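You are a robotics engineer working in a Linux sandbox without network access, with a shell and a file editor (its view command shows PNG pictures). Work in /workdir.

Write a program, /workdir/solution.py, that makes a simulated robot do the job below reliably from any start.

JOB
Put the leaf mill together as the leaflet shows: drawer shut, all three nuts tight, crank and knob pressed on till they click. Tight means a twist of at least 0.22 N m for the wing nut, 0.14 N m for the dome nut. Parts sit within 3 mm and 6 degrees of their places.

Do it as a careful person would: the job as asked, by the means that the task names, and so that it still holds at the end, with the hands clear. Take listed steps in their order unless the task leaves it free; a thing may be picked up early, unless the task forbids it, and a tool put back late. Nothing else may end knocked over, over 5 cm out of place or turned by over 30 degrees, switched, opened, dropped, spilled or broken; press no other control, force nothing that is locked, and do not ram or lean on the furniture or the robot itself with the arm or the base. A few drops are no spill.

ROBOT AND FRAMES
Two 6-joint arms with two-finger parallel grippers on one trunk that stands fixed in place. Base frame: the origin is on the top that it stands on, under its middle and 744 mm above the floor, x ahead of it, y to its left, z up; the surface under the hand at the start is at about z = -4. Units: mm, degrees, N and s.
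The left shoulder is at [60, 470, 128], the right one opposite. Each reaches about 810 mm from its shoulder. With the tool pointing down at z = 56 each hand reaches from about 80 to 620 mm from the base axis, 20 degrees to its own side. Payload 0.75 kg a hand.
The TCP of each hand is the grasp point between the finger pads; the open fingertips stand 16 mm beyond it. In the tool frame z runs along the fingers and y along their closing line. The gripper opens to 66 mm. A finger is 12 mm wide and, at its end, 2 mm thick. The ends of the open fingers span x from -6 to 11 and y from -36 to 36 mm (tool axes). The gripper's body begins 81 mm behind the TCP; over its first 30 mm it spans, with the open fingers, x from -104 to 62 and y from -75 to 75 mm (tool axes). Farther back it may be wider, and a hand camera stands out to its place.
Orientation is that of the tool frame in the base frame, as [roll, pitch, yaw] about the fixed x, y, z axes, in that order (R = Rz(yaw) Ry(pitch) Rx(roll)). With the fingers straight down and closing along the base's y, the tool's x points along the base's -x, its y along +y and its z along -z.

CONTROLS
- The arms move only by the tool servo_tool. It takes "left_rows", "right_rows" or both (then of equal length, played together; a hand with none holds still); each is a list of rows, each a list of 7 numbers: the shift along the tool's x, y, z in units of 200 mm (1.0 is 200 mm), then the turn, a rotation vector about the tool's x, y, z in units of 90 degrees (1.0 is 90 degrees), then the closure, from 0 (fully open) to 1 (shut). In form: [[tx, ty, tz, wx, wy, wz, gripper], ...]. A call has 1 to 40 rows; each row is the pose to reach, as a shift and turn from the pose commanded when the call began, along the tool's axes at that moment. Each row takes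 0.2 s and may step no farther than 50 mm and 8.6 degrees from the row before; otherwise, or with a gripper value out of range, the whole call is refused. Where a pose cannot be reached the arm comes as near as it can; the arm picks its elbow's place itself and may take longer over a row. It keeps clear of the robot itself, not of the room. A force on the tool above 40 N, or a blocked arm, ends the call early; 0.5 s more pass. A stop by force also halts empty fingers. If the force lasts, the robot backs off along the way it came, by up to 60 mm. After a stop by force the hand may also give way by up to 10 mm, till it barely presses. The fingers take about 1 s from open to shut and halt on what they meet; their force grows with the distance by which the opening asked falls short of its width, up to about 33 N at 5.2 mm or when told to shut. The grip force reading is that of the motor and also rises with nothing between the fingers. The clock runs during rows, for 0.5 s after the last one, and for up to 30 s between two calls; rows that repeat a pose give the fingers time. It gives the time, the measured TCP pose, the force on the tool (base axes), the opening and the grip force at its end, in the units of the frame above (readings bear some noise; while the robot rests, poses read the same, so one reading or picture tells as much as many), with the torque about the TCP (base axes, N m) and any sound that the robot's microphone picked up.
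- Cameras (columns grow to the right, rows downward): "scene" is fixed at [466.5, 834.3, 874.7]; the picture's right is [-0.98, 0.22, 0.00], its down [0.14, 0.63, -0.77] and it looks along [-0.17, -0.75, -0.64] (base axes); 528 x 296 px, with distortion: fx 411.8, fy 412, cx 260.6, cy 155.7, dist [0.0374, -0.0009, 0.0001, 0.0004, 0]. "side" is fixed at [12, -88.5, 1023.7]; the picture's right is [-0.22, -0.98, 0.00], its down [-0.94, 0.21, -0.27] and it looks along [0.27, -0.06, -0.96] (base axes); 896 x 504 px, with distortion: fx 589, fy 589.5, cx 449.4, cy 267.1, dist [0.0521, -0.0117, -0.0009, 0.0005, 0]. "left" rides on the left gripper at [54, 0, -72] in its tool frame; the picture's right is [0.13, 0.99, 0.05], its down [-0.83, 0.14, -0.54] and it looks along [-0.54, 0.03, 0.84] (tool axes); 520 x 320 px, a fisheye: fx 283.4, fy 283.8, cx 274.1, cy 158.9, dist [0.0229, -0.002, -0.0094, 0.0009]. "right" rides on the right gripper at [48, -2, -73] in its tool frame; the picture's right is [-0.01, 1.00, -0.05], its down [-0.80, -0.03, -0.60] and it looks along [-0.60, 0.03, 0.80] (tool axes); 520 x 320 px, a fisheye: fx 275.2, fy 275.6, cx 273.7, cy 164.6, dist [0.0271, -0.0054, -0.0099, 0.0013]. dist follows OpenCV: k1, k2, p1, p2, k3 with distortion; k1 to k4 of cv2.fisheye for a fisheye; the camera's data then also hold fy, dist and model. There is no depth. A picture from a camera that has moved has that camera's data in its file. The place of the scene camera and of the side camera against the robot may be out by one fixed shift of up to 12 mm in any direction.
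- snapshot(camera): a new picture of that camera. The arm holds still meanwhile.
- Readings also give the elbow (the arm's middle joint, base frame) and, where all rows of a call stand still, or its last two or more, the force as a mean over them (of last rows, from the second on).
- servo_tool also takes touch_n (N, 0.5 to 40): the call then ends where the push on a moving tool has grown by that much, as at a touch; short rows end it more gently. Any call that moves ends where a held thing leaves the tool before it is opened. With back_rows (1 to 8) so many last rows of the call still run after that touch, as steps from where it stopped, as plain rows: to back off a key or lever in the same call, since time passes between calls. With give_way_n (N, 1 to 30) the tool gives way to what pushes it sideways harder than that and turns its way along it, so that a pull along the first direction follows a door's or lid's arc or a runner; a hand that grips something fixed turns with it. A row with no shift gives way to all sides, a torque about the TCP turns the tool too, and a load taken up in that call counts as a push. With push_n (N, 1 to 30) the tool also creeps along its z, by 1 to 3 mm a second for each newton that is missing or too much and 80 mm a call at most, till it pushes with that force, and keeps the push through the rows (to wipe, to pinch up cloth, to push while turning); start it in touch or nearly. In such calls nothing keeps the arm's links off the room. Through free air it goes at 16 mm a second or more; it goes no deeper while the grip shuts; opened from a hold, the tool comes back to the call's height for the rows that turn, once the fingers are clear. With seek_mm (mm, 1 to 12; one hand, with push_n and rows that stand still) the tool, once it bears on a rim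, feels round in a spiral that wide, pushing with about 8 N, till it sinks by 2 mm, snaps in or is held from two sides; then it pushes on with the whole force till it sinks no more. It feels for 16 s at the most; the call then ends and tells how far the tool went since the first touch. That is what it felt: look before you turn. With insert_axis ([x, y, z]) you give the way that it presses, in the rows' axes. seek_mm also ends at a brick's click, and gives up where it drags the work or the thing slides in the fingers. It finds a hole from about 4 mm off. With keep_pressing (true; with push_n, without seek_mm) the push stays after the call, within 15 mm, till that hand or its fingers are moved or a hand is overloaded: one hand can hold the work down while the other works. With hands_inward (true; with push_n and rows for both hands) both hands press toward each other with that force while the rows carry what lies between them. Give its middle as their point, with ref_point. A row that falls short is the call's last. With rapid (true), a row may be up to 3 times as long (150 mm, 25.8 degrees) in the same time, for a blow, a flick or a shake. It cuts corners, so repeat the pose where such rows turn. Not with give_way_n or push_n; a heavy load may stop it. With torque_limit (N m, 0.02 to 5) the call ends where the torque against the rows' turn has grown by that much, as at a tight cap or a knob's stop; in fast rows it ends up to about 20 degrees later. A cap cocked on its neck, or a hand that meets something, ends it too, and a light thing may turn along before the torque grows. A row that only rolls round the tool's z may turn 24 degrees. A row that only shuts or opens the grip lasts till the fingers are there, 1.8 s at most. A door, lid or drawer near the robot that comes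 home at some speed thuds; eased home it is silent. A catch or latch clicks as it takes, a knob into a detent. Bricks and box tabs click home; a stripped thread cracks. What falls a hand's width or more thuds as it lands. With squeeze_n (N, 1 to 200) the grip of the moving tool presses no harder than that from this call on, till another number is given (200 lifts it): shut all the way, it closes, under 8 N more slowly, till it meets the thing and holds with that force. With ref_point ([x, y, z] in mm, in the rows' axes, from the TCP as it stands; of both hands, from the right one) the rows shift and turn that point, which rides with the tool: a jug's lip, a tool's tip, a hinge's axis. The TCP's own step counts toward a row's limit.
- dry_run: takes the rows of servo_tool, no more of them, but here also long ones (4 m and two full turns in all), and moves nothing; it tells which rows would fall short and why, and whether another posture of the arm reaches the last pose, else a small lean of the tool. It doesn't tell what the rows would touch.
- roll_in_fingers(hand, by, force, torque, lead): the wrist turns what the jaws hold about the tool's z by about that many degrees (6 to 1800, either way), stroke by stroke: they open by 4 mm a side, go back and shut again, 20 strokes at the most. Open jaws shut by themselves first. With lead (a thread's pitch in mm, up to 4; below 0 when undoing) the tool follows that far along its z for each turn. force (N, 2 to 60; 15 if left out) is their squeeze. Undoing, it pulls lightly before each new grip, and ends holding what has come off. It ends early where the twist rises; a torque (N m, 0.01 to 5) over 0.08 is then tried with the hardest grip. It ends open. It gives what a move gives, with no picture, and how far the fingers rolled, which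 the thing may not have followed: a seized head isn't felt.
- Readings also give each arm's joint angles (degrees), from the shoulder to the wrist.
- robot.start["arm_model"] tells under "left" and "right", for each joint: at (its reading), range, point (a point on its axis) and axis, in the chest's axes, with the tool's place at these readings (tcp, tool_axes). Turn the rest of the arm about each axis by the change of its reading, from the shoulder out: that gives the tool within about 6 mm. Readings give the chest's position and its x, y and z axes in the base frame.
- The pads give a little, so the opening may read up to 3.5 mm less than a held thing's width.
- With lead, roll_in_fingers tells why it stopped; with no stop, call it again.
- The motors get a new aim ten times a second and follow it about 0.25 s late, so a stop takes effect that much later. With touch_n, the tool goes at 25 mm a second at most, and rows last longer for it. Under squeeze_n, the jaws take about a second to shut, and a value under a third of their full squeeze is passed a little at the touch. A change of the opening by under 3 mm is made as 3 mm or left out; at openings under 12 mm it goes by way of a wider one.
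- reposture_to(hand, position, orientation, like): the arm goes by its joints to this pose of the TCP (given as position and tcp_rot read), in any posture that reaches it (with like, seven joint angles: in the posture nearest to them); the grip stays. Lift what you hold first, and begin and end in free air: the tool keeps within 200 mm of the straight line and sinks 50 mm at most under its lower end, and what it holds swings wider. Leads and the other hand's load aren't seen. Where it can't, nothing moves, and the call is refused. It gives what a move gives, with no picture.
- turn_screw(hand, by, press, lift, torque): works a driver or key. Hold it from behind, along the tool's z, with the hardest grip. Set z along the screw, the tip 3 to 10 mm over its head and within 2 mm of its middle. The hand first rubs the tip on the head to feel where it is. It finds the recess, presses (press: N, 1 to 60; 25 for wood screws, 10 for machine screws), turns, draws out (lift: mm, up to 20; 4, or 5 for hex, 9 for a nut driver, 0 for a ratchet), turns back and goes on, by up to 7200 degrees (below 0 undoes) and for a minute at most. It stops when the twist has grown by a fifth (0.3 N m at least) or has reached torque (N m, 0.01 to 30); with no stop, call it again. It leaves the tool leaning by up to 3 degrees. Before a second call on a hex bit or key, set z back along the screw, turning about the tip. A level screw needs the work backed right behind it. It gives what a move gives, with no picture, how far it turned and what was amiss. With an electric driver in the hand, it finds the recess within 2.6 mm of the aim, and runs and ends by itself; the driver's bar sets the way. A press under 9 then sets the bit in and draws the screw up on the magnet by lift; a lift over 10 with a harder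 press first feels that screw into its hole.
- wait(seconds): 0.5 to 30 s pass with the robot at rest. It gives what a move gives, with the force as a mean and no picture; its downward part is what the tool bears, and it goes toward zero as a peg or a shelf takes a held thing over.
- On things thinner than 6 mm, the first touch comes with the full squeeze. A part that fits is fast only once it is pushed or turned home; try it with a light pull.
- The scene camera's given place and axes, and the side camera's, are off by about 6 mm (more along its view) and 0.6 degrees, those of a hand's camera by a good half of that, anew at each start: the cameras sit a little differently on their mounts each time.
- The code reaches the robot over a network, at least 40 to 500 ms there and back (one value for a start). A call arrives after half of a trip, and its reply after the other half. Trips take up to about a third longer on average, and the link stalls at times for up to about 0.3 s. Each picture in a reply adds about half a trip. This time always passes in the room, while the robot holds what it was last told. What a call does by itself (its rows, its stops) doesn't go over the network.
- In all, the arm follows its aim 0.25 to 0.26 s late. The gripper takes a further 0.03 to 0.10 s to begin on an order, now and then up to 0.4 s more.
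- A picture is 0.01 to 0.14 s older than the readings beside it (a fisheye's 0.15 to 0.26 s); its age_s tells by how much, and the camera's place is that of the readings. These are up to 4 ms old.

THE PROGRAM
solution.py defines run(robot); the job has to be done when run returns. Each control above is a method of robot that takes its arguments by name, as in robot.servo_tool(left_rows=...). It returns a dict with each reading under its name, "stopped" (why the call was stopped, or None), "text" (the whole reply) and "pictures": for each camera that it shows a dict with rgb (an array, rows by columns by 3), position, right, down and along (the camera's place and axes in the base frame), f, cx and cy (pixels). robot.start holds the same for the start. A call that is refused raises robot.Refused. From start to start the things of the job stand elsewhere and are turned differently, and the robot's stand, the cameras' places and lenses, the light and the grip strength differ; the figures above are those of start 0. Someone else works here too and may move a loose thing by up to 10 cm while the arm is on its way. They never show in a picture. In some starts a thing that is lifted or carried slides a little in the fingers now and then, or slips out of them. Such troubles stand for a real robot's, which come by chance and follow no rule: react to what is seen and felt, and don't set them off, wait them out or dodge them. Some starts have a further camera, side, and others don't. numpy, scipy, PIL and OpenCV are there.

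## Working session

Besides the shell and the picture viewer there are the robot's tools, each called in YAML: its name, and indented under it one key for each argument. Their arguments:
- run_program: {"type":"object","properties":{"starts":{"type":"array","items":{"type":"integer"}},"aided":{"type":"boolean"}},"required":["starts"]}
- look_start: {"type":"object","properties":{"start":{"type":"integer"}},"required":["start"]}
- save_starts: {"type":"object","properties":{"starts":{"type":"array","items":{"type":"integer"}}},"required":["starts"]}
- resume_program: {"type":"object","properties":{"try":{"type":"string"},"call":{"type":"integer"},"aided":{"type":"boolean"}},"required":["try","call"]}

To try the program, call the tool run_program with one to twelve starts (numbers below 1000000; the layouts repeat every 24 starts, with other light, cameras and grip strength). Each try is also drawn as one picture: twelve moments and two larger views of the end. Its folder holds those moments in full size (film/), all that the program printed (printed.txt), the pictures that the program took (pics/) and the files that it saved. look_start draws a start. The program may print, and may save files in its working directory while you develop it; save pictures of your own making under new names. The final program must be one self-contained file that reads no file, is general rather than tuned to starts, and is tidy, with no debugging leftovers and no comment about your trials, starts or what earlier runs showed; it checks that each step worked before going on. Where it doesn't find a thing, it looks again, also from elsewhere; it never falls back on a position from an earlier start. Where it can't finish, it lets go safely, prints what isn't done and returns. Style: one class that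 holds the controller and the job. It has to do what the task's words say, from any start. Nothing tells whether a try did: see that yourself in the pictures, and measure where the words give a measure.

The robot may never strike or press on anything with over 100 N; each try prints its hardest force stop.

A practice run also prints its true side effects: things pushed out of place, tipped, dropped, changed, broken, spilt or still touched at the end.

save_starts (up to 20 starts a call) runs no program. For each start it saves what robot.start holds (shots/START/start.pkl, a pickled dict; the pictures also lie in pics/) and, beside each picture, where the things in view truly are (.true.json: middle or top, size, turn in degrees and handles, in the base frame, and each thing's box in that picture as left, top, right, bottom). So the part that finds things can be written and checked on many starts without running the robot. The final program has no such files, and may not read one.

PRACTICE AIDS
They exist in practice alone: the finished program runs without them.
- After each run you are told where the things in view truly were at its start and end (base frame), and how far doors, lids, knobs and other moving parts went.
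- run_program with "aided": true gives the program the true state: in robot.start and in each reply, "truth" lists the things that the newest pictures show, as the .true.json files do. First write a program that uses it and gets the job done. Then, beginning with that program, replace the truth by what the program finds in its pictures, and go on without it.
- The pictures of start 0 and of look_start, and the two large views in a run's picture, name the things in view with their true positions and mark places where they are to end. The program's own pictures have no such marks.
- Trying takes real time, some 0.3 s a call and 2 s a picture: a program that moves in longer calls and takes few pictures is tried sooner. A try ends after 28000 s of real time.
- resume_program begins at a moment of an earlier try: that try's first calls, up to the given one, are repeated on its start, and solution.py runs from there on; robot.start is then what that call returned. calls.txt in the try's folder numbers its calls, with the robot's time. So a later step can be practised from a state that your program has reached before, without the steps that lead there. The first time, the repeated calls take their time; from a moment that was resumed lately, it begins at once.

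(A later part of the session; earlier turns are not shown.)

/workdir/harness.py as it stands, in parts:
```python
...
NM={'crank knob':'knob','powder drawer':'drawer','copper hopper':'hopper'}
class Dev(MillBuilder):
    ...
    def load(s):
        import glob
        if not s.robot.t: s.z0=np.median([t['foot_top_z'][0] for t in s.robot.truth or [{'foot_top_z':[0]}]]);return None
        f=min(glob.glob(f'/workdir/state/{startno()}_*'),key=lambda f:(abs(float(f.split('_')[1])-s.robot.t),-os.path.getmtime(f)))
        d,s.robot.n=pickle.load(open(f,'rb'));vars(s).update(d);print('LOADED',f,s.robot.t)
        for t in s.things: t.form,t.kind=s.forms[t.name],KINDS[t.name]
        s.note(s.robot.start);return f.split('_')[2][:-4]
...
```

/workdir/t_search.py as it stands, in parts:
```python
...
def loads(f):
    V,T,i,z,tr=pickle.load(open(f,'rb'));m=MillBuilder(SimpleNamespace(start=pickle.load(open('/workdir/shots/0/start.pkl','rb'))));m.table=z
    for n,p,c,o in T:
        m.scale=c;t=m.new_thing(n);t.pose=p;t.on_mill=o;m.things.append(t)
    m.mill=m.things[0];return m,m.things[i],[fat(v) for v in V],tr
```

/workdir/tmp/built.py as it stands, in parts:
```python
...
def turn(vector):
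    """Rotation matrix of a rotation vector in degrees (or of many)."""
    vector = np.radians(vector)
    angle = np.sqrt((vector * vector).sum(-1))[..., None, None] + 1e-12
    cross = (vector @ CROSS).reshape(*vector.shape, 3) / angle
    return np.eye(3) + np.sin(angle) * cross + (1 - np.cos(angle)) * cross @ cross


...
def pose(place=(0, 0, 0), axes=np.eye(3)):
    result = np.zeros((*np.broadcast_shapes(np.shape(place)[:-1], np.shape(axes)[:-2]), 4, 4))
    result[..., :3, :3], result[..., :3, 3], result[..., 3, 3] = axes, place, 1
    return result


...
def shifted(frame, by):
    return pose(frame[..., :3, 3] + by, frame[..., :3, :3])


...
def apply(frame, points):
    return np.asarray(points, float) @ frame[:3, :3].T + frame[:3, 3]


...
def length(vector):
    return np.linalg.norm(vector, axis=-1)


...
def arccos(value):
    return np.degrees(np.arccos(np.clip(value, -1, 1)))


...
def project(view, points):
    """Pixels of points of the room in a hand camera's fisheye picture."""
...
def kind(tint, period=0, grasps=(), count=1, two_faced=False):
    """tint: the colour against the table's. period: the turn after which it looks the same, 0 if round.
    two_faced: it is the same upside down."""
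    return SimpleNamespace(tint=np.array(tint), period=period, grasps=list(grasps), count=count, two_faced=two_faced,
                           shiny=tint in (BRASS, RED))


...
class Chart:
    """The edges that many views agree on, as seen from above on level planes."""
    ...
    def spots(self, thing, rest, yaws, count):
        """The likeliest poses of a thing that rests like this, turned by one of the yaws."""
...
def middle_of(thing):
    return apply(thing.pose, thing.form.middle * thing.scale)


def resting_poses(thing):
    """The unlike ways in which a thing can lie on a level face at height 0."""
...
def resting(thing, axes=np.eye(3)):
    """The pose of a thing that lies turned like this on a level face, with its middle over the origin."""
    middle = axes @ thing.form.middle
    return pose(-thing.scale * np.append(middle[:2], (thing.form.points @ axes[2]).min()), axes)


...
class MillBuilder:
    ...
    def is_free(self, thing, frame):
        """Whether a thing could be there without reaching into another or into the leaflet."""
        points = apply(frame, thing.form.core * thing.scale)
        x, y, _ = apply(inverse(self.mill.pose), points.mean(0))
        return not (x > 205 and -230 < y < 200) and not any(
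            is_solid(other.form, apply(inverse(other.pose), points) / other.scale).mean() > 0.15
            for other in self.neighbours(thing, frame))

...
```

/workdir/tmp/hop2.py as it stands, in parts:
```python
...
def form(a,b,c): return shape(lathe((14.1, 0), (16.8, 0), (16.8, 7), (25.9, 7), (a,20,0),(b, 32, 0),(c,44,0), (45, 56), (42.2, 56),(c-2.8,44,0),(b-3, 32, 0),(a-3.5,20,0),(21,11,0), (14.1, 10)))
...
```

```bash
cd /workdir && cat src/e_parts.py; cat t_search.py; cat dev_steps.py
```

```text
# ---------------------------------------------------------------- the parts, at their middle size

FRONT, SILL, SOCKET_TOP, DECK, STUD_TOP, STUD_SPAN = -47.0, 12.6, 66.9, 72.4, 123.8, 73.5
PLATE_REST, PLATE_TOP = 12.5, 107.7
SPINDLE_FOOT, SPINDLE_LENGTH, CRANK_FOOT, CRANK_TOP, CRANK_THROW = 62.4, 145.0, 184.1, 195.0, 78.3


def tube(outer, inner, low, high):
    return lathe((inner, low), (outer, low), (outer, high), (inner, high))


def stud(low, high, thread, y=0.0):
    return lathe((0, low), (3.6, low), (3.6, high - thread, 0), (3.9, high - thread + 1), (3.9, high - 1, 0),
                 (3, high), (0, high), at=pose(EY * y))


def build_forms():
    """The shape of each thing. Its origin lies in the middle of its foot, its z points up,
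    and in the finished mill all are turned alike."""
    wings = []
    for yaw in (0, 180):
        end = upright((0, 0, 0), yaw) @ pose((0, 13.6, 15.2), turn(EX * 47))
        wings += [block(1.8, (-10, 0), 4.9, at=end),
                  lathe((0, -1.8), (5, -1.8), (5, 1.8), (0, 1.8), at=end @ pose(axes=turn(EY * 90)))]
    return {
        "base": shape(block((FRONT, 49.7), 93, (55.3, DECK)), block((FRONT, 49.7), (40.4, 93), (SILL, 55.3)),
                      block((FRONT, 49.7), (-93, -40.4), (SILL, 55.3)), block((40, 49.7), 40.4, (SILL, 55.3)),
                      block((-55.3, 58), 105, (0, SILL)), tube(32.2, 28.6, DECK, 76.4),
                      *[stud(DECK, STUD_TOP, 18, side * STUD_SPAN) for side in (-1, 1)],
                      holes=[lathe((12.2, 55.3), (19.2, 55.3), (19.2, DECK), (0, DECK), (0, 58.7), (9, 58.7),
                                   (9, SOCKET_TOP), (12.2, SOCKET_TOP))]),
        "drawer": shape(block((0, 80.5), 38.5, (0, 3)), block((0, 80.5), (35.7, 38.5), (3, 39.7)),
                        block((0, 80.5), (-38.5, -35.7), (3, 39.7)), block((77.7, 80.5), 35.7, (3, 39.7)),
                        block((0, 2.8), 35.7, (3, 39.7)), block((-8.5, 0), 44.3, (0, 44)),
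                        lathe((0, 8.5), (3.5, 8.5), (3.5, 13), (8.3, 16), (8.3, 25), (6.5, 26.5), (0, 26.5),
                              at=pose((0, 0, 22.8), turn(EY * -90)))),
        "clamp plate": shape(block(28.1, 89, (0, 8.1)), holes=[
            rod(17.9, 0, 8.1), rod(4.3, 0, 8.1, 0, STUD_SPAN), rod(4.3, 0, 8.1, 0, -STUD_SPAN)]),
        "hopper": shape(lathe((14.1, 0), (16.8, 0), (16.8, 7), (25.9, 7), (33.3, 20, 0), (39.5, 32, 0), (43.2, 44, 0),
                              (45, 56), (42.2, 56), (40.4, 44, 0), (36.5, 32, 0), (29.8, 20, 0), (21, 11, 0), (14.1, 10))),
        "peg block": shape(block(24.3, 24.3, (0, 32.5)), holes=[rod(4.3, 4, 32.5)]),
        "bearing bar": shape(block(11.6, 51.6, (8, 15.3)), block(11.6, (47.1, 51.6), (0, 8)),
                             block(11.6, (-51.6, -47.1), (0, 8)), holes=[rod(6.9, 8, 15.3)]),
        "crank": shape(tube(10.4, 4.2, 0, 10.9), block(7, (5 - CRANK_THROW, -7), (0, 10.9)),
                       rod(9.6, 0, 10.9, 0, -CRANK_THROW), rod(2.9, 10.9, 31.3, 0, -CRANK_THROW)),
        "ring burr": shape(lathe((19.5, 0), (27, 0), (27, 27), (20.7, 27))),
        "cone burr": shape(lathe((4.4, 0), (17.8, 0), (9.3, 18.6, 0), (9.3, 25.4), (4.4, 25.4))),
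        "foot bearing": shape(lathe((0, 0), (8.4, 0), (8.4, 23.4), (4.3, 23.4), (4.3, 4), (0, 4))),
        "spacer": shape(tube(8.6, 4.2, 0, 26.8)),
        "wing nut": shape(tube(7.9, 3.9, 0, 11.4), *wings),
        "flanged bush": shape(lathe((3.9, 0), (6.3, 0), (6.3, 6.5), (11.4, 6.5), (11.4, 14.3), (3.9, 14.3))),
        "nylon collar": shape(tube(10.6, 3.9, 0, 11.6)),
        "dome nut": shape(lathe((0, 0), (12.9, 0), (12.9, 11, 0), (11.6, 15, 0), (7.3, 18.5, 0), (0, 20.3, 0))),
        "knob": shape(lathe((0, 0), (8.9, 0), (8.9, 9.8, 0), (12, 14, 0), (13.7, 23, 0), (12.1, 29.9),
                            (6, 32.4, 0), (0, 33, 0))),
        "spindle": shape(stud(0, SPINDLE_LENGTH, 13))}


def pinch(width, tip, x=0.0, y=0.0, yaws=(0,), leans=(0,), roll=0.0, gap=7.0, spare=False):
    """Ways to take a part: the pads close on that width at x, y and reach down to the height
    tip. They come down with a gap to each side. A spare way serves only to move it about."""
    return [SimpleNamespace(width=width, point=np.array([x, y, tip]), lean=lean, gap=gap, spare=spare,
                            axes=turn(EX * roll) @ hand_axes(yaw, lean)) for yaw in yaws for lean in leans]


def round_pinch(width, tip, yaws=(0,), gap=7.0):
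    """From above, or aslant where something is in the way."""
    return pinch(width, tip, yaws=yaws, gap=gap) + pinch(width, tip, yaws=yaws, leans=(-20, 20, 35), gap=5, spare=True)


def righting_pinch(width, low, high, lean=45, yaws=(0,)):
    """Steep ways between two heights, to stand up a part that has fallen on its side or on its head."""
    return [grasp for angle, tip in ((lean, low), (90, (low + high) / 2 - 5.5), (135, high - 13.4))
            for side in (1, -1) for grasp in pinch(width, tip, -1.5 * side, 0, yaws, (angle * side,), gap=5, spare=True)]


def face_pinch(low, high, x=1.0, y=0.0, sides=(1,)):
    """Ways to take a part that has fallen on its side by its top and its bottom."""
    return [grasp for side, roll in product(sides, (90, -90))
            for grasp in pinch(high - low, (low + high) / 2, -side * x, y, (0,), (90 * side,), roll, 5, True)]


def tipping_pinch(width, low, high, y):
    """Ways to turn a long flat part back over, from its back or from its edge."""
    return pinch(width, high - 14, y=y, yaws=(90, -90), leans=(120, 135, -120, -135), gap=5, spare=True) + face_pinch(
        low, high, 4, y, (1, -1))


def hand_on(grasp, scale):
    """The tool's pose in the frame of the part that it takes."""
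    corner = abs(grasp.axes[2] * [5.5, 0, 4]).sum()
    return pose(grasp.point * scale + EZ * corner - grasp.axes @ (PAD - 4 * EZ), grasp.axes)


def fingertips(yaw, lean=0.0):
    """The tool's pose with the middle between the fingertips at the origin."""
    return pose(axes=hand_axes(yaw, lean)) @ pose(-PAD)


def kind(tint, period=0, grasps=(), count=1, two_faced=False):
    """tint: the colour against the table's. period: the turn after which it looks the same, 0 if round.
    two_faced: it is the same upside down."""
    return SimpleNamespace(tint=np.array(tint), period=period, grasps=list(grasps), count=count, two_faced=two_faced,
                           shiny=tint in (BRASS, RED))


BRASS, GLARE, RED, WOOD = (-0.5, 0.15, 0.75), (0.3, -0.08, 0.1), (-0.37, 0.6, -0.13), (-0.36, 0.17, 0.2)
BAR_END = pinch(23.2, 11, y=-38, yaws=(90,), leans=(0, 20), gap=5, spare=True)
KINDS = {
    "base": kind(WOOD, 360),
    "drawer": kind(WOOD, 360, [grasp for y in (-17, 17) for grasp in pinch(11.3, 22, -2.85, y, (90, -90), (0, 20, -20))]),
    "clamp plate": kind(RED, 180, pinch(56.2, 1.5, yaws=(90,), leans=(24, 30), gap=4)
                        + pinch(11, 0.5, 22.6, yaws=(90, -90), leans=(0, 20), gap=5, spare=True), two_faced=True),
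    "hopper": kind((-1.2, 0.55, 0.62), 0, pinch(5.6, 41, y=41, yaws=(0, 180), roll=-15)
                   + pinch(5.6, 40, y=41.5, yaws=(0, 180), leans=(35, -35), roll=-15, spare=True)
                   + pinch(33.6, -5, leans=(120, -120), gap=5, spare=True)),
    "peg block": kind(WOOD, 90),
    "bearing bar": kind(RED, 180, round_pinch(23.2, 5, (90,)) + BAR_END + tipping_pinch(23.2, 8, 15.3, 16)),
    "crank": kind((-0.46, -0.11, -0.2), 360, round_pinch(20.8, 2.5, (90, -90))
                  + pinch(14, 2.5, y=-40, yaws=(90, -90), spare=True) + tipping_pinch(14, 0, 10.9, -40)),
    "ring burr": kind((-0.8, -0.02, -0.04), 0, pinch(54, 14, leans=(26, 31, 36), gap=5)
                      + pinch(7.5, 14, y=23.3, yaws=(0, 180), leans=(0, -15), gap=5, spare=True) + righting_pinch(54, 7, 20)),
    "cone burr": kind((-0.35, -0.03, -0.04), 0, pinch(18.6, 17.5, leans=(26, 32))
                      + pinch(18.6, 18, leans=(0, -15), spare=True) + righting_pinch(18.6, 18, 25, 62)),
    "spacer": kind((-0.9, -0.06, -0.16), 0, round_pinch(17.2, 14) + righting_pinch(17.2, 8, 19) + face_pinch(0, 26.8),
                   2, two_faced=True),
    "knob": kind((-0.75, 0.12, -0.14), 0, round_pinch(27.4, 16, (90,)) + righting_pinch(27.4, 15, 31)),
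    "nylon collar": kind((0.35, -0.08, -0.2), 0, round_pinch(21.2, 3) + righting_pinch(21.2, 1, 10.6) + face_pinch(0, 11.6, 3),
                         two_faced=True),
    "dome nut": kind(BRASS, 0, round_pinch(25.8, 3) + righting_pinch(25.8, 1, 14)),
    "foot bearing": kind(BRASS, 0, round_pinch(16.8, 14, gap=5) + righting_pinch(16.8, 6, 18) + face_pinch(0, 23.4)),
    "flanged bush": kind(BRASS, 0, round_pinch(22.8, 7.5) + righting_pinch(22.8, 5, 13.6) + face_pinch(0, 14.3)),
    "wing nut": kind(BRASS, 180, round_pinch(15.8, 3, (90,)) + righting_pinch(37, 8.5, 19.5, yaws=(0, 14, -14))
                     + pinch(15.8, -1, yaws=(90,), leans=(135, 180), gap=5, spare=True) + face_pinch(0, 11.4)
                     + pinch(15.8, -1, yaws=(90,), leans=(50, -50), gap=5, spare=True) + righting_pinch(15.8, -6, 10), 2),
    "spindle": kind((-0.3, 0.0, 0.0), 0, pinch(7, 85) + pinch(7, 68, -3.6, leans=(45,))
                    + pinch(7, 68, 3.6, leans=(-45,)) + pinch(7, 67, -1, leans=(90,), spare=True))}


def step(name, z, y=0.0, stops=(), loose=0, tight=0.0, rim=0.0, period=None):
    """A step of the leaflet: the part's foot goes to y, z in the mill. On the way down it first meets something
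    at the first of the stops. The others are heights where it may have caught; it passes the loose ones with room
    to spare. If the last mm are tight, it is pressed home by a rim of that width. period: the turns that are as
    good at the goal."""
    return SimpleNamespace(name=name, y=y, z=z, stops=stops, loose=loose, tight=tight, rim=rim, thing=None, tries=0,
                           snug=False, period=KINDS[name].period if period is None else period)


def on_spindle(step):
    return step.y == 0 and step.stops[0] > 190


WING_NUT_TWIST, DOME_NUT_TWIST = 0.42, 0.28  # N m as read, with a margin for the wrist's friction
DOWN_STUD, DOWN_SPINDLE = (STUD_TOP, 120, 115, 110, 105, 100), (207.3, 203, 198, 193, 188)
STEPS = [
    step("drawer", SILL, stops=(SILL + 25,)),
    step("foot bearing", 58.7, stops=(SOCKET_TOP,), tight=4.2, rim=12.7),
    step("spindle", SPINDLE_FOOT, stops=(82.1, 78, 73, 68)),
    step("cone burr", 82.1, stops=(*DOWN_SPINDLE, 183, 178, 173)),
    step("ring burr", DECK, stops=(207.3, 203, 81), loose=2, tight=3, rim=47.7),
    *[step("spacer", DECK, side * STUD_SPAN, (*DOWN_STUD, 95)) for side in (1, -1)],
    step("clamp plate", 99.5, stops=(207.3, 203, 127, *DOWN_STUD[1:-1]), loose=2),
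    *[step("wing nut", 115.9, side * STUD_SPAN, DOWN_STUD[:2], period=0) for side in (1, -1)],
    step("hopper", 100.6, stops=(207.3, 203, 111, 104), loose=2),
    step("bearing bar", 148.9, stops=(199.3, 195, 190, 160, 153)),
    step("flanged bush", 157.8, stops=(*DOWN_SPINDLE, 167), tight=2.5, rim=16),
    step("nylon collar", 172.1, stops=DOWN_SPINDLE),
    step("crank", CRANK_FOOT, stops=DOWN_SPINDLE[:-1], tight=4.5, rim=15.5),
    step("dome nut", 196, stops=DOWN_SPINDLE[:1], tight=7.5),
    step("knob", CRANK_TOP, -CRANK_THROW, (215.5, 211.5), tight=12, period=180)]


def off_neighbour(points):
    """How far points stay from the tall kit on the next workplace to the left."""
    return np.maximum(410 - points[..., 1], points[..., 2] - 270)


def off_leaflet(points):
    """How far points in the mill's frame stay from the leaflet, which leans behind the mill."""
    x, y, z = np.moveaxis(points, -1, 0)
    return np.max([0.88 * (200 + 0.55 * z - x), np.abs(y + 15) - 240, z - 290], axis=0)
from harness import *
F=build_forms()
import lib; lib.build_forms=lambda:F
def loads(f):
    V,T,i,z,tr=pickle.load(open(f,'rb'));m=MillBuilder(SimpleNamespace(start=pickle.load(open('/workdir/shots/0/start.pkl','rb'))));m.table=z
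    for n,p,c,o in T:
        m.scale=c;t=m.new_thing(n);t.pose=p;t.on_mill=o;m.things.append(t)
    m.mill=m.things[0];return m,m.things[i],[fat(v) for v in V],tr
import sys; sys.path.insert(0,'/workdir')
from harness import *
DROP=range(50,70)
def drop(m,st):
    t=st.thing;a=m.right;rng=np.random.default_rng(m.robot.n);m.robot.m=m;m.robot.drop=int(rng.integers(10,30))+8*(t.name=='spindle')
    def act(st):
        if t.on_mill: return
        g,t.pose,goal=m.prepare(st);m.take(a,t,g)
        if m.robot.drop is not None:
            m.carry(a,m.way_down(st,goal)[0]@inverse(a.grip));m.robot.drop=None
        m.let_go()
    try: m.attempt(act,st);print('RESULT',t.pose[:3,3],arccos(t.pose[2,2]))
    except Trouble as e:
        print('GAVE UP',e);m.robot.drop=None
        with suppress(Trouble): m.let_go()
def run(robot):
    sys.stdout=open('log.txt','w',buffering=1)
    m=Dev(Rob(robot));tag=m.load();fresh(m);t0=time.time()
    names=[];[names.append(s.name+'2'*(s.name in names)) for s in m.steps]
    steps=[('found',lambda:(m.attempt(m.find_things),m.assign_parts()))]
    if startno() in DROP: steps+=[(n,lambda s=s:drop(m,s)) for n,s in sorted(zip(names,m.steps),key=lambda x:x[0] not in('spindle','hopper','clamp plate')) if n not in('spacer',)]
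    else: steps+=[(n,lambda s=s:m.do(s)) for n,s in zip(names,m.steps)]+[('end',lambda:(m.attempt(m.straighten),m.park(m.right),m.park(m.left)))]
    try:
        for n,f in steps[[s[0] for s in steps].index(tag)+1 if tag else 0:]:
            print('STEP',n,'cpu',round(time.process_time()),'wall',round(time.time()-t0));f();m.tell(n.strip('2'));m.save(n)
            if time.time()-t0>3300: break
    except Exception: traceback.print_exc(file=sys.stdout)
```

```bash
cd /workdir && cat src/z1_move.py; cat tmp/ts.py; cat tmp/ls_search.py; cat harness.py
```

```text
# ---------------------------------------------------------------- the robot and the job

class Trouble(Exception):
    """A step didn't work out."""


class Lost(Trouble):
    """A part isn't where it should be."""

    def __init__(self, thing):
        super().__init__(f"the {thing.name} isn't where it was")
        self.thing = thing


class MillBuilder:
    """Drives both arms, keeps track of the parts and puts the mill together."""

    def __init__(self, robot):
        self.robot, self.things, self.clicked = robot, [], False
        self.steps = [SimpleNamespace(**vars(step)) for step in STEPS]
        self.table, self.scale, self.mill, self.forms = -5.0, 1.0, None, build_forms()
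        self.right, self.left = self.arms = [SimpleNamespace(
            name=name, errors=0 * ERROR_SPREAD, closure=0.0, load=None, grip=None, slipped=False, busy=False, mounts=[])
            for name in SIDES]
        self.note(robot.start)
        for arm in self.arms:
            self.lose_aim(arm)

    # ------------------------------------------------------------ moving

    def note(self, reply):
        """Takes over the readings of a reply."""
        for arm in self.arms:
            axes = Rotation.from_euler("xyz", reply[f"{arm.name}_tcp_rot"], degrees=True).as_matrix()
            arm.read = pose(reply[f"{arm.name}_position"], axes)
            arm.joints = joints_at(arm.name, arm.read)
            arm.tool = tool_poses(arm.name, arm.joints[None], arm.errors)[0]
            arm.opening, arm.force = reply[f"{arm.name}_opening"], np.array(reply[f"{arm.name}_ft_force"])
            arm.torque = np.array(reply[f"{arm.name}_wrist_torque"])
        heard = reply.get("text", "").partition("heard:")[2]
        self.clicked |= "snap" in heard or "click" in heard
        return reply

    def lose_aim(self, arm):
        """Estimates the commanded pose after the robot has changed it by itself."""
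        torques = joint_torques(arm.name, arm.joints, -arm.force, 0 * EZ)
        arm.aim, arm.landings = read_pose(arm.name, arm.joints + joint_lag(arm.joints, np.zeros(6)) + torques * JOINT_GIVE), 0

    @staticmethod
    def rows(arm, aims):
        rows, twist = [], 0 * EZ
        for move in inverse(arm.aim) @ aims:
            short = turn_of(move[:3, :3])
            twist = min(short, short - 360 * unit(short), key=lambda way: length(way - twist))
            rows.append(np.r_[move[:3, 3] / 200, twist / 90, arm.closure].tolist())
        return {f"{arm.name}_rows": rows}

    def command(self, arm, aims, **options):
        """Plays commanded poses as rows. The reply tells under "cut" whether they were cut short."""
        for first in range(0, len(aims), 20):
            reply = self.note(self.robot.servo_tool(**self.rows(arm, aims[first:first + 20]), **options))
            reply["cut"] = bool(reply["stopped"]) or "now the measured one" in reply["text"]
            arm.slipped |= "left the tool" in reply["text"]
            if reply["cut"]:
                self.lose_aim(arm)
                break
            arm.aim = aims[:first + 20][-1]
        return reply

    def follow(self, arm, path, push=None, **options):
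        """Leads the joints' readings along a path, each aimed ahead by its lag. In free air, the
        landing corrects what is known of the commanded pose. In touch, push is the force to build up."""
        aims, last, way = [arm.aim], arm.joints, np.zeros(6)
        for count, joints in enumerate(path, 1):
            way, last = np.clip(way + (joints - last) / 0.08, -1, 1), joints
            pressed = 0 if push is None else JOINT_GIVE * joint_torques(arm.name, joints, push * count / len(path), PAD)
            pressed /= max(1, length((read_pose(arm.name, joints + pressed) - read_pose(arm.name, joints))[:3, 3]) / 48)
            lag = joint_lag(joints, np.clip(way + pressed / 0.15, -1, 1)) + pressed
            aims += line(aims[-1], read_pose(arm.name, joints + lag), 48, 8.3)
        reply = self.command(arm, aims[1:] + aims[-1:] * 2, **options)
        miss = inverse(read_pose(arm.name, last)) @ arm.read
        astray = length(miss[:3, 3]) > (8 if push is None else 15) and length(arm.force) < 8
        if (push is None or astray) and not reply["cut"]:
            arm.landings = 0 if astray else arm.landings + 1
            gain = 1 if astray else max(0.3, 1 / arm.landings) * min(1, (2 + 8 / arm.landings) / length(miss[:3, 3]))
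            arm.aim = arm.aim @ pose(miss[:3, 3] * gain, turn(turn_of(miss[:3, :3]) * gain))
            print("      miss", arm.read[:3, :3] @ miss[:3, 3]) #D
        return reply

    def glide(self, arm, goal, step=10.0, **options):
        """Moves the tool along a straight line, by step mm a row."""
        path = joints_for(arm, line(arm.tool, goal, step, max(2, step / 3), ease=True))
        if leeway(path).min() < min(0, leeway(arm.joints)) - 3:
            raise Trouble("a pose is out of reach")
        return self.follow(arm, path, **options)

    def settle(self, arm, goal, within=0.6):
        """Brings the tool to a pose in free air, trying again where it lands off."""
        for _ in range(5):
            if self.glide(arm, goal, 6)["stopped"]:
                raise Trouble("the hand met something")
            if length((goal[:3, 3] - arm.tool[:3, 3]) * [1, 1, 0.4]) < within:
                return
            if arm.force[2] > 10 and arm.tool[2, 3] > goal[2, 3] + 3:
                raise Trouble("the hand came down on something")
        if length((goal - arm.tool)[:3, 3]) > 8:
            raise Trouble("the hand doesn't get to its place")

    def swing(self, arm, goal):
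        """Goes to a pose by the joints, without regard to what stands on the table."""
        if self.follow(arm, joint_path(arm, arm.joints, joints_for(arm, [goal])[0]))["stopped"]:
            raise Trouble("the hand met something")

    def room(self, left_out=None, *more):
        """A measure of how far points in the tool frame stay from everything, at many tool poses."""
        skins = [apply(thing.pose, thing.form.skin * thing.scale) for thing in self.things if thing is not left_out]
        tree = cKDTree(np.vstack([*skins, *more]), balanced_tree=False)

        def clearance(tools, points, most=25.0):
            placed = points @ np.swapaxes(tools[..., :3, :3], -1, -2) + tools[..., None, :3, 3]
            around = np.minimum(off_leaflet(apply(inverse(self.mill.pose), placed)), off_neighbour(placed))
            return np.minimum(np.minimum(tree.query(placed, distance_upper_bound=most)[0], around).min(-1), most)

        return clearance

    @staticmethod
    def cramping(arm, tools):
        """By how many mm the hand comes nearer to the robot's own body than is surely allowed."""
        points = HAND_BODY @ np.swapaxes(tools[..., :2, :3], -1, -2) + tools[..., None, :2, 3]
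        return np.maximum(0, np.maximum(130 - length(points - shoulder(arm.name)[:2]), 80 - length(points)).max(-1))

    def is_allowed(self, arm, tool):
        """Whether the robot lets the hand go that near to its own body."""
        nearer = shifted(tool, 5 * unit((shoulder(arm.name) - tool[:3, 3]) * [1, 1, 0]))
        joints = joints_for(arm, [shifted(nearer, EZ * height) for height in (100, 50, 0)])
        path = [read_pose(arm.name, angles) for angles in (*np.linspace(arm.joints, joints[0], 4)[1:], *joints[1:])]
        short_rows = self.robot.dry_run(**self.rows(arm, path))["text"].partition("(")[0]
        return str(len(path)) not in short_rows

    @staticmethod
    def moving_points(arm):
        """Points on a hand and on its load, in the tool frame."""
        if not arm.load:
            return hand_points(arm.opening)
        skin = arm.load.form.skin * arm.load.scale
        return np.vstack([hand_points(arm.opening), apply(arm.grip, skin[::1 + len(skin) // 500])])

    def travel(self, arm, goal):
        """Goes up, across and down to a pose, as high as is needed to clear everything."""
        points, clearance, ends = self.moving_points(arm), self.room(arm.load), np.array([arm.tool, goal])
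        wanted, best = min(18.0, clearance(ends, points).min() + 8), None
        for height in ends[:, 2, 3].max() + np.arange(0, 260, 15):
            tops = within_reach(arm, shifted(ends, np.outer(height - ends[:, 2, 3], EZ)))
            rise, fall = (np.unwrap(joints_for(arm, [start, *line(start, end, 25, 7, ease=True)])[::way], axis=0, period=360)[::way]
                          for start, end, way in ((arm.tool, tops[0], 1), (tops[1], goal, -1)))
            across = np.array(joint_path(arm, rise[-1], fall[0]))
            tools = tool_poses(arm.name, np.linspace(across[0], across[-1], 2 * len(across)), arm.errors)
            floor = self.table + 75 * (self.cramping(arm, tools) > 0)
            room = min(clearance(tools, points).min(), (points @ tools[:, 2, :3].T + tools[:, 2, 3] - floor).min())
            room += 3 * min(0, 2 + leeway(np.vstack([rise, fall])).min())
            if best is None or room > best[0]:
                best = room, np.clip(np.vstack([rise[1:], across, fall[1:]]), *JOINT_RANGE + [[-1], [1]])
            if room >= wanted:
                break
        if best[0] < 3:
            raise Trouble("there is no free way")
        if self.follow(arm, best[1])["stopped"]:
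            raise Trouble("the hand was stopped on its way")

    def off_mill(self, places):
        """How far places lie beside the mill."""
        return (np.abs(apply(inverse(self.mill.pose), places)[..., :2]) - np.multiply((58, 105), self.scale)).max(-1)

    def carry(self, arm, goal):
        """Takes the load to a pose over the mill. It stays low till it is near, so that it can't fall far."""
        start, end = ((frame @ arm.grip)[:3, 3] for frame in (arm.tool, goal))
        places = np.linspace(start, [*end[:2], start[2]], 20) + EZ * 20
        tools = shifted(goal, places - end)
        joints = joints_for(arm, [*tools, goal])
        free = (self.off_mill(places) > 35 + arm.load.form.radius) & (self.cramping(arm, tools) == 0)
        free &= (leeway(joints[:-1]) > 2) & (np.abs(joints[:-1, 5] - joints[-1, 5]) < 120)
        free &= self.room(arm.load)(tools, self.moving_points(arm)) > 15
        for tool in (*tools[free][-1:], goal):
            self.travel(arm, tool)
            self.check_load(arm)

    def open_to(self, arm, opening, **options):
        """Sets the fingers, with the arm at rest."""
        arm.closure = float(np.clip(1 - opening / 66, 0, 1))
        return self.command(arm, [arm.aim] * 2, **options)

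    def park(self, arm):
        if length((arm.tool - PARKED[arm.name])[:3, 3]) > 30 and not arm.busy:
            self.travel(arm, PARKED[arm.name])

    def make_way_for(self, arm):
        self.park(self.left if arm is self.right else self.right)
import sys;sys.path.insert(0,'/workdir')
from t_search import *
import glob
for f in sorted(glob.glob('runs/041_start*/search*.pkl')):
    V,T,i,z,tr=pickle.load(open(f,'rb'))
    if len(V)!=3: continue
    m,t,V,tr=loads(f)
    tru=[x for x in tr if NM.get(x['name'],x['name'])==t.name]
    tru=min(tru,key=lambda x:length(x['centre']-t.pose[:3,3])) if tru else None
    mid,size=middle_of(t),max(t.form.radius,t.form.top/2)
    ch=Chart(V,z,mid-size-40,mid+size+40);o=[]
    import io,contextlib
    for r in resting_poses(t):
        with contextlib.redirect_stdout(io.StringIO()): P=m.likely_poses(t,ch,V,[shifted(r,EZ*z)])
        if P:
            n=sum(len(seen_edges(t,P[0],v)) for v in V)
            o.append(f"{arccos(r[2,2]):.0f}:{m.likeness(t,P[0],V):.2f}/{n}")
    print(f[14:16],t.name[:6],tru and (tru['tilt'],int(length(tru['centre']-mid))),*o)
import sys;sys.path.insert(0,'/workdir')
import pickle,glob,numpy as np
NM={'crank knob':'knob','powder drawer':'drawer','copper hopper':'hopper'}
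for d in sorted(glob.glob(f'/workdir/runs/{sys.argv[1]}_start*')):
    o=[];last=None
    for f in sorted(glob.glob(d+'/search*.pkl')):
        V,T,i,z,tr=pickle.load(open(f,'rb'))
        if i!=last and len(V)==4:
            t=[x for x in tr if NM.get(x['name'],x['name'])==T[i][0]];t=t and min(t,key=lambda x:np.linalg.norm(x['centre'][:2]-T[i][1][:2,3]))
            o.append(f"{f[-7:-4]}{T[i][0][:5]}"+(f":{t['tilt']}/{t['foot_top_z'][0]-z:.0f}/{np.linalg.norm(t['centre'][:2]-T[i][1][:2,3]):.0f}" if t else ''))
        last=i
    print(d[-2:],*o)
import os; os.environ['OPENBLAS_NUM_THREADS']='1'
from lib import *
import traceback
class Rob:
    def __init__(s,r): s.drop=s.m=None;s.r=r;s.start=r.start;s.Refused=r.Refused;s.n=0;s.truth=r.start.get('truth');s.t=r.start.get('time_s',0);s.last=r.start
    def __getattr__(s,k):
        f=getattr(s.r,k)
        def g(**a):
            cut=False
            if k=='servo_tool' and s.drop is not None and s.m and (arm:=next((x for x in s.m.arms if x.load and x.name+'_rows' in a),None)):
                R=a[arm.name+'_rows']
                if s.drop<len(R): a[arm.name+'_rows']=R[:s.drop]+[x[:6]+[0.] for x in (R[s.drop:]+R[-1:]*3)[:3]];s.drop=None;cut=True
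                else: s.drop-=len(R)
            r=f(**a);s.n+=1
            if cut:
                r=dict(r,stopped='left',text=r['text']+'\nDROPPED left the tool');r[arm.name+'_opening']=0
            if r.get('truth'): s.truth=r['truth']
            if 'time_s' in r and k!='snapshot':
                s.t=r['time_s'];s.last=r;h='left' if 'left_rows' in a or a.get('hand')=='left' else 'right'
                ex=[l for l in r['text'].split('\n') if not l.startswith(('left','right','chest','time_s','stops so far'))]
                op={x:y for x,y in a.items() if 'rows' not in x}
                print(f"  #{s.n} {s.t:.0f}s {h[0]}",k if k!='servo_tool' else len(a[h+'_rows']),op or '',r[h+'_position'],r[h+'_tcp_rot'],'F',r[h+'_ft_force'],'Tz',r[h+'_wrist_torque'][2],'o',r[h+'_opening'],r[h+'_gripper_force'],ex or r['stopped'] or '')
            return r
        return g
def slim(v): return SimpleNamespace(**{k:x for k,x in vars(v).items() if k not in('edges','clear')})
def fat(v): v.edges=edge_field(v.rgb);v.clear=clear_of_fingers(v,v.opening);return v
def startno(): return int(os.getcwd().split('start')[-1].split('_')[0].split('/')[0])
NM={'crank knob':'knob','powder drawer':'drawer','copper hopper':'hopper'}
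class Dev(MillBuilder):
    k=0
    def show(s,view,things,tag,crop=True):
        things=things if isinstance(things,list) else [things];s.k+=1
        im=overlay(view,[(t,t.pose) for t in things],k=3,pad=30,crop=crop)
        im=fitsize(im,400,300);cv2.putText(im,f'{s.k} {tag}',(3,14),0,.5,(255,255,0));cv2.imwrite(f'v{s.k:03d}_{tag}.png',im[...,::-1])
        pickle.dump((slim2(view),[(t.name,t.pose,t.scale) for t in things+s.things],s.robot.truth),open(f'v{s.k:03d}_{tag}.pkl','wb'))
    def check_grip(s,arm,*a,**k):
        r=super().check_grip(arm,*a,**k);t=arm.load
        for x in s.robot.truth or []:
            if t and NM.get(x['name'],x['name'])==t.name and length(x['centre']-t.pose[:3,3])<60: print('   tip true tilt',x['tilt'],'est',round(float(arccos(t.pose[2,2])),1),'dz',round(x['foot_top_z'][0]-s.z0-(apply(t.pose,t.form.points*t.scale)[:,2].min()-s.table),1))
        return r
    def likely_poses(s,thing,chart,views,rests):
        if s.steps[0].thing:
            s.k+=1;pickle.dump(([slim2(v) for v in views],[(t.name,t.pose,t.scale,t.on_mill) for t in s.things],[t is thing for t in s.things].index(True),s.table,s.robot.truth),open(f'search{s.k:03d}.pkl','wb'))
        return super().likely_poses(thing,chart,views,rests)
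    def locked(s,f,*a):
        import fcntl,ctypes
        with open('/workdir/tmp/lock','w') as l:
            fcntl.flock(l,fcntl.LOCK_EX);r=f(*a);ctypes.CDLL(None).malloc_trim(0);return r
    def calibrate(s,*a): return s.locked(super().calibrate,*a)
    def chart_things(s,*a): return s.locked(super().chart_things,*a)
    def tell(s,*names):
        for t in s.robot.truth or []:
            if NM.get(t['name'],t['name']) in names: print('TRUE',t['name'],t['centre'],t['yaw'],t['tilt'],t['foot_top_z'],'mill z',(np.array(t['foot_top_z'])-s.z0)/s.scale)
    def save(s,tag):
        s.robot.wait(seconds=.5);__import__('ctypes').CDLL(None).malloc_trim(0)
        d={k:v for k,v in vars(s).items() if k not in('robot','views','forms')}
        for t in s.things: t.form=t.kind=None
        os.makedirs('/workdir/state',exist_ok=True)
        pickle.dump((d,s.robot.n),open(f'/workdir/state/{startno()}_{s.robot.t:.1f}_{tag}.pkl','wb'))
        for t in s.things: t.form,t.kind=s.forms[t.name],KINDS[t.name]
        print('SAVED',tag,'call',s.robot.n,s.robot.t)
    def load(s):
        import glob
        if not s.robot.t: s.z0=np.median([t['foot_top_z'][0] for t in s.robot.truth or [{'foot_top_z':[0]}]]);return None
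        f=min(glob.glob(f'/workdir/state/{startno()}_*'),key=lambda f:(abs(float(f.split('_')[1])-s.robot.t),-os.path.getmtime(f)))
        d,s.robot.n=pickle.load(open(f,'rb'));vars(s).update(d);print('LOADED',f,s.robot.t)
        for t in s.things: t.form,t.kind=s.forms[t.name],KINDS[t.name]
        s.note(s.robot.start);return f.split('_')[2][:-4]
def slim2(v):
    v=slim(v);v.arm=SimpleNamespace(**{k:x for k,x in vars(v.arm).items() if k!='load'});return v
_F={}
def loadv(f):
    if not _F:_F.update(build_forms())
    v,T,tr=pickle.load(open(f,'rb'));v=fat(v);v.tool=tool_poses(v.arm.name,v.joints[None],v.arm.errors)[0]
    return v,[SimpleNamespace(name=n,pose=p,scale=s,form=_F[n],kind=KINDS[n]) for n,p,s in T],tr
def fresh(m):
    for s,n in zip(m.steps,STEPS): vars(s).update({k:v for k,v in vars(n).items() if k not in('thing','tries','snug')})
```

```bash
cd /workdir && (for s in "0 1 2 3 4 5 6 7 8 9 10 11" "12 13 14 15 16 17 18 19 20 21 22 23"; do (OMP_NUM_THREADS=1 timeout 560 python t_plan.py $s > "tmp/plan_${s:0:2}.txt" 2>&1 &) ; done; sleep 420; grep -h '!!' tmp/plan_0\ .txt tmp/plan_12.txt | cut -c1-200; tail -n 2 tmp/plan_0\ .txt tmp/plan_12.txt | cut -c1-300)
```

```text
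==> tmp/plan_0 .txt <==
10 16s >spac >nut >bush
11 19s >spac >nut >hopp

==> tmp/plan_12.txt <==
22 21s >knobR >spac >platR^80[421.-118.][431.-420.] >nut
23 21s >burrR^108[159.-367.][170.-240.] >spac >platR^235[440.-143.][190.-141.] >nut >hopp
```

```bash
cd /workdir; for r in 041 042 044; do python tmp/ls_search.py $r; done; cat tmp/h2.py; python - <<'E'
import pickle,glob
V,T,i,z,tr=pickle.load(open('runs/044_start53/search106.pkl','rb'))
print(tr[0])
E
```

```text
26 013foot :0/-0/77
30
31 003dome :0/-1/70
32 014foot :0/-0/13 035spind:29/14/14
33
34 019cone :0/-0/13
35
36 023cone :0/-2/73
37 003foot :91/0/32 012cone :0/1/280 019space:0/1/30 025space:0/1/70 034wing :0/1/29 048beari:0/1/22 055flang:0/1/19 066nylon:0/1/16 073crank:0/1/195 080dome :0/1/269 094knob 111spind:0/4/530 118ring :0/1/299 125hoppe:0/1/292
38 003foot :90/-2/27 014cone :0/0/11 022space:0/0/55 036wing :125/-5/44 047beari:20/35/5 054flang:0/0/337 063nylon:0/0/127 070crank:0/0/77 077dome :0/0/43 084knob 093spind:2/4/260 109ring :0/0/147 118hoppe:0/0/333
32 036space:0/-0/73
33 038space:0/0/65
34 057wing :0/0/78 131dome :166/-4/101
39 003drawe:8/-2/19 065clamp:22/41/104
40 002cone :0/-1/89 108beari:90/-1/87
41
42 009foot :0/-0/70
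43 037wing :0/-1/81 153knob
44 002beari:0/-1/1
45
46 037space:0/-0/69 121crank:0/-0/39
50 006spind:97/-2/157 013clamp:10/13/39 059hoppe:0/0/9 068drawe:0/0/25 083foot :109/58/4 101cone :0/0/19 110ring :0/0/44 123space:90/-3/83 139wing :90/0/33 152clamp:10/13/39 243beari:0/0/9 252flang:180/0/90 258clamp:3/28/26
51
52 006spind:90/-0/139 061clamp:4/-0/31 069hoppe:62/-34/18 079drawe:177/-5/117 090foot :13/67/12 112ring :0/-0/3 129space:90/-3/21 135ring :0/-0/85 143space:90/-0/16 152wing :0/-0/2 161wing :0/-0/2 173flang:0/-0/5 182nylon:0/-0/15 191crank:91/-1/17 202knob 208beari:0/-0/16
53 006spind:90/-1/209 053nylon:0/0/91 060clamp:0/11/104 073hoppe:62/-29/507 091drawe:0/0/78 106cone :27/-3/25 152ring :0/0/66 161space:90/0/101 182wing :0/0/14 198beari:180/0/29 206flang:0/0/1 215nylon:0/0/4 224crank:0/0/28 233dome :0/0/20 242knob
54 006spind:96/-1/166 029drawe:0/-0/20 038foot :0/-0/5 047cone :0/-0/11 056ring :90/-11/580 090space:0/-0/83 109beari:7/-0/48 117flang:0/-0/6 132nylon:0/-0/17 140crank:0/-0/152 153dome :0/-0/55 160knob
import sys,glob,pickle
sys.path.insert(0,'/workdir')
from harness import *
last=None
for f in sorted(glob.glob(sys.argv[1]+'/v*.pkl')):
    v,T,tr=pickle.load(open(f,'rb'))
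    for t in tr or []:
        if t['name']==sys.argv[2]:
            c=(t['centre'],t['yaw'],t['tilt'],t['foot_top_z'])
            if c!=last: print(f.split('/')[-1],*c)
            last=c
{'name': 'powder drawer', 'centre': [360.0, 56.0, 21.0], 'size': [89.0, 111.0, 44.0], 'yaw': 109.0, 'tilt': 0, 'foot_top_z': [-1.0, 44.0]}
```

```bash
cd /workdir && cat > tmp/tq.py <<'E'
import sys;sys.path.insert(0,'/workdir')
from t_search import *
import glob,io,contextlib
def events(d):
    ev=[];last=None
    for f in sorted(glob.glob(d+'/search*.pkl')):
        V,T,i,z,tr=pickle.load(open(f,'rb'))
        if len(V)==4: ev.append([])
        if ev: ev[-1].append((f,len(V),T[i][0]))
    return ev
def truth_of(t,tr):
    tru=[x for x in tr if NM.get(x['name'],x['name'])==t.name]
    return min(tru,key=lambda x:length((x['centre']-t.pose[:3,3])[:2])) if tru else None
if __name__=='__main__':
  for a in sys.argv[1:]:
    d,n=a.split('/');ev=[e for e in events('runs/'+d) if e[0][0][-7:-4]==n][0]
    o=[]
    for f,k,name in ev:
        m,t,V,tr=loads(f);x=truth_of(t,tr)
        o.append(f"{f[-7:-4]}({k}) {x and x['tilt']}/{x and int(length((x['centre']-middle_of(t))[:2]))}")
    print(a,name,x and (x['centre'],x['foot_top_z']),*o)
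E
python tmp/tq.py 044_start53/106 044_start50/013 044_start54/109 044_start54/140 044_start50/006 042_start39/003 042_start39/065 041_start38/047 041_start38/036 044_start50/083 044_start52/090 044_start53/091 044_start52/006 044_start53/006 044_start54/006 044_start52/061 044_start50/258
```

```text
044_start53/106 cone burr ([208.0, -273.0, 18.0], [-4.0, 41.0]) 106(4) 27/26 107(3) 27/98 111(3) 27/123 115(30) 27/171 116(3) 27/238 120(3) 27/411 124(3) 27/175
044_start50/013 clamp plate ([461.0, -372.0, 23.0], [3.0, 42.0]) 013(4) 10/39 014(3) 10/125 018(3) 10/21 022(30) 10/83 023(3) 10/29 027(3) 10/27 031(3) 10/18
044_start54/109 bearing bar ([379.0, -226.0, 9.0], [-5.0, 23.0]) 109(4) 7/57 110(3) 7/7
044_start54/140 crank ([476.0, -271.0, 10.0], [-5.0, 26.0]) 140(4) 0/141 141(3) 0/73 145(3) 0/168
044_start50/006 spindle ([468.0, -228.0, 3.0], [-12.0, 17.0]) 006(4) 97/156 007(3) 97/181
042_start39/003 drawer ([185.0, -143.0, 28.0], [-1.0, 58.0]) 003(4) 8/24 004(3) 8/5
042_start39/065 clamp plate ([333.0, -52.0, 82.0], [42.0, 122.0]) 065(4) 22/103 066(3) 22/109 070(3) 22/109 074(30) 22/81 075(3) 22/34 079(3) 22/28 083(3) 22/47
041_start38/047 bearing bar ([397.0, -380.0, 50.0], [26.0, 75.0]) 047(4) 20/4 048(3) 20/49
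041_start38/036 wing nut ([288.0, -408.0, -1.0], [-14.0, 11.0]) 036(4) 125/45 037(3) 125/3
044_start50/083 foot bearing ([320.0, -114.0, 64.0], [48.0, 79.0]) 083(4) 109/3 084(3) 109/117 088(3) 109/136 092(30) 109/113 093(3) 109/482
044_start52/090 foot bearing ([314.0, -145.0, 77.0], [63.0, 92.0]) 090(4) 13/11 091(3) 13/195 095(3) 13/242 099(30) 13/236 100(3) 13/480
044_start53/091 drawer ([363.0, 57.0, 21.0], [-1.0, 44.0]) 091(4) 0/98 092(3) 0/8
044_start52/006 spindle ([388.0, -390.0, 0.0], [-4.0, 4.0]) 006(4) 90/139 007(3) 90/13
044_start53/006 spindle ([430.0, -247.0, 3.0], [-2.0, 8.0]) 006(4) 90/208 007(3) 90/170 011(3) 90/182 015(30) 90/222 016(3) 90/169 020(3) 90/239 024(3) 90/590
044_start54/006 spindle ([438.0, -232.0, 6.0], [-6.0, 18.0]) 006(4) 96/163 007(3) 96/99
044_start52/061 clamp plate ([335.0, 51.0, 6.0], [-4.0, 17.0]) 061(4) 4/28 062(3) 4/0
044_start50/258 clamp plate ([460.0, -386.0, 26.0], [18.0, 34.0]) 258(4) 3/26 259(3) 3/30 263(3) 3/111 267(30) 3/196 268(3) 3/91 272(3) 3/494 276(3) 3/17
```

```bash
cd /workdir && cat > tmp/tq2.py <<'E'
import sys;sys.path.insert(0,'/workdir');sys.path.insert(0,'/workdir/tmp')
from tq import *
for a in sys.argv[1:]:
    d,n=a.split('/');m,t,V,tr=loads(f'runs/{d}/search{n}.pkl');x=truth_of(t,tr);t0=time.time()
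    spot=t.pose[:3,3];ch=Chart(V,m.table,*np.clip([spot[:2]-270,spot[:2]+270],*TABLE))
    size=max(t.form.radius,t.form.top/2);o=[]
    R=resting_poses(t)
    for tilts in ([0*EZ],[a*w for a in (min(14,400/size),min(28,900/size)) for w in (EX,-EX,EY,-EY)]):
        S=[]
        for r in R:
          for tl in tilts:
            rest=shifted(resting(t,turn(tl)@r[:3,:3]),EZ*m.table)
            period=t.kind.period if abs(rest[2,2])>0.999 else 360
            S+=[(s,f) for s,f in ch.spots(t,rest,np.arange(0,period or 1,min(20,260/size)),30) if m.is_free(t,f)]
        S.sort(key=lambda s:-s[0]);K=[]
        for s,f in S:
            c=apply(f,t.form.middle*t.scale)
            if all(length(c-k[1])>15 for k in K): K.append((s,c,f))
        D=[length((k[1]-x['centre'])[:2]) for k in K];i=next((i for i,q in enumerate(D) if q<12+size/4),None)
        o.append(f"rank {i} "+(f"{K[i][0]:.2f} d{D[i]:.0f} t{arccos(K[i][2][2,2]):.0f}" if i is not None else '')+f" top {K[0][0]:.2f} {time.time()-t0:.0f}s")
    print(a,t.name,x['tilt'],*o,sep=' | ')
E
export OMP_NUM_THREADS=1; (timeout 560 python tmp/tq2.py 044_start53/106 044_start50/013 044_start54/109 044_start54/140 042_start39/003 041_start38/036 > tmp/o1.txt 2>&1 &); timeout 560 python tmp/tq2.py 044_start50/006 044_start52/006 044_start53/006 044_start54/006 044_start52/061 044_start53/091; sleep 30; cat tmp/o1.txt
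```

```text
044_start50/006 | spindle | 97 | rank None  top 0.50 0s | rank 17 0.64 d27 t77 top 0.79 3s
044_start52/006 | spindle | 90 | rank 0 0.55 d19 t90 top 0.55 0s | rank 1 0.77 d18 t77 top 0.78 2s
044_start53/006 | spindle | 90 | rank None  top 0.49 0s | rank 44 0.49 d15 t84 top 0.77 2s
044_start54/006 | spindle | 96 | rank None  top 0.48 0s | rank 31 0.50 d10 t84 top 0.75 2s
044_start52/061 | clamp plate | 4 | rank 0 0.48 d0 t0 top 0.48 1s | rank 0 0.65 d1 t4 top 0.65 10s
044_start53/091 | drawer | 0 | rank 0 0.49 d8 t0 top 0.49 3s | rank 15 0.55 d1 t100 top 0.70 21s
```

```bash
cd /workdir && sleep 20; cat tmp/o1.txt; cat ov.py; grep -n "def overlay" -A22 lib.py; grep -n "def sheet" -A10 lib.py
```

```text
044_start53/106 | cone burr | 27 | rank 26 0.18 d6 t0 top 0.54 0s | rank 3 0.57 d1 t28 top 0.72 4s
044_start50/013 | clamp plate | 10 | rank 2 0.37 d20 t90 top 0.42 1s | rank 4 0.52 d6 t90 top 0.58 7s
044_start54/109 | bearing bar | 7 | rank 3 0.31 d8 t0 top 0.40 1s | rank 0 0.61 d5 t8 top 0.61 9s
044_start54/140 | crank | 0 | rank None  top 0.35 4s | rank None  top 0.44 34s
042_start39/003 | drawer | 8 | rank 2 0.40 d6 t0 top 0.50 2s | rank 23 0.53 d31 t169 top 0.77 15s
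041_start38/036 | wing nut | 125 | rank 0 0.41 d4 t125 top 0.41 1s | rank 1 0.36 d4 t118 top 0.36 9s
import sys,glob,re
for d in sorted(glob.glob(f'runs/{sys.argv[1]}_start*')):
    o=[];last=None;n=0
    for l in open(d+'/log.txt'):
        l=l.rstrip()
        if l.startswith('STEP'):
            if n:o.append(f'S{n}')
            n=0;o.append(l.split(' cpu')[0].split()[-1 if 'bearing bar' in l else 1][:4]);w=l.split()[-1]
        if l.startswith('STUCK'):n+=1
        if l.startswith('SLID'):o.append('SLID')
        if 'heard' in l:o.append('<'+re.search(r'heard: ?([a-z ,]*)',l)[1][:14]+'>')
        if l.startswith('TROUBLE'):
            t=re.sub(r"[\(\)',]| \d+",'',l[8:])[:110]
            o.append('*' if t==last else '\n    !'+t);last=t
        if re.match(r'\w[\w.]*(Error|Trouble|Exception)',l):o.append('\n    CRASH '+l[:150])
    print(d[5:],'wall',w,*o)
51:def overlay(v,items,k=4,pad=14,others=(),gam=.75,crop=True):
52-    im=cv2.resize((255*(v.rgb/255.)**gam).astype(np.uint8),None,fx=k,fy=k,interpolation=cv2.INTER_CUBIC);A=[]
53-    for t,F in items:
54-        c=seen_edges(t,F,v,others)
55-        if not len(c): continue
56-        u=drawn_edges(t,F,v,c)[1];A.append(u)
57-        for x,y in (u+.5)*k-.5: cv2.circle(im,(int(round(x)),int(round(y))),1 if k>2 else 0,(0,255,255),-1)
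58-    if not crop: return im
59-    if not A: return im[:20,:20]
60-    A=np.vstack(A);a=np.maximum(A.min(0)-pad,0).astype(int)*k;b=(A.max(0)+pad).astype(int)*k
61-    return im[a[1]:b[1],a[0]:b[0]]
62-def prep(V):
63-    for v in V: v.edges=edge_field(v.rgb);v.clear=clear_of_fingers(v,v.opening);v.tone=None
64-    return V
65-def fitsize(im,w,h):
66-    s=min(w/im.shape[1],h/im.shape[0]);return cv2.resize(im,None,fx=s,fy=s,interpolation=cv2.INTER_AREA)
26:def sheet(ims,n,path,scale=1):
27-    h=max(i.shape[0] for i in ims);w=max(i.shape[1] for i in ims)
28-    ims=[cv2.copyMakeBorder(np.ascontiguousarray(i),0,h-i.shape[0],0,w-i.shape[1],0) for i in ims]
29-    while len(ims)%n: ims.append(np.zeros_like(ims[0]))
30-    o=np.vstack([np.hstack(ims[i:i+n]) for i in range(0,len(ims),n)])
31-    if scale!=1:o=cv2.resize(o,None,fx=scale,fy=scale,interpolation=cv2.INTER_CUBIC if scale>1 else cv2.INTER_AREA)
32-    cv2.imwrite(path,o[...,::-1] if o.ndim==3 else o)
33-def tri(obs):
34-    A=np.zeros((3,3));b=np.zeros(3)
35-    for v,uv in obs:
36-        d=ray(v,uv)[0];M=np.eye(3)-np.outer(d,d);A+=M;b+=M@v.pose[:3,3]
```

```bash
cd /workdir && cat > tmp/shv.py <<'E'
import sys;sys.path.insert(0,'/workdir');sys.path.insert(0,'/workdir/tmp')
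from tq import *
ims=[]
for a in sys.argv[1:]:
    d,n=a.split('/');m,t,V,tr=loads(f'runs/{d}/search{n}.pkl');x=truth_of(t,tr)
    for v in (V+V)[:4]:
        im=v.rgb.copy();p=project(v,np.array([x['centre']],float))[0];cv2.circle(im,tuple(int(q) for q in p),14,(255,0,255),1);ims.append(cv2.resize(im,(390,240),interpolation=cv2.INTER_AREA))
cv2.imwrite('tmp/a.png',np.vstack([np.hstack(ims[i:i+4]) for i in range(0,len(ims),4)])[...,::-1])
E
python tmp/shv.py 044_start50/006 044_start53/006 044_start54/006 044_start54/140
```

```text
(no output)
```

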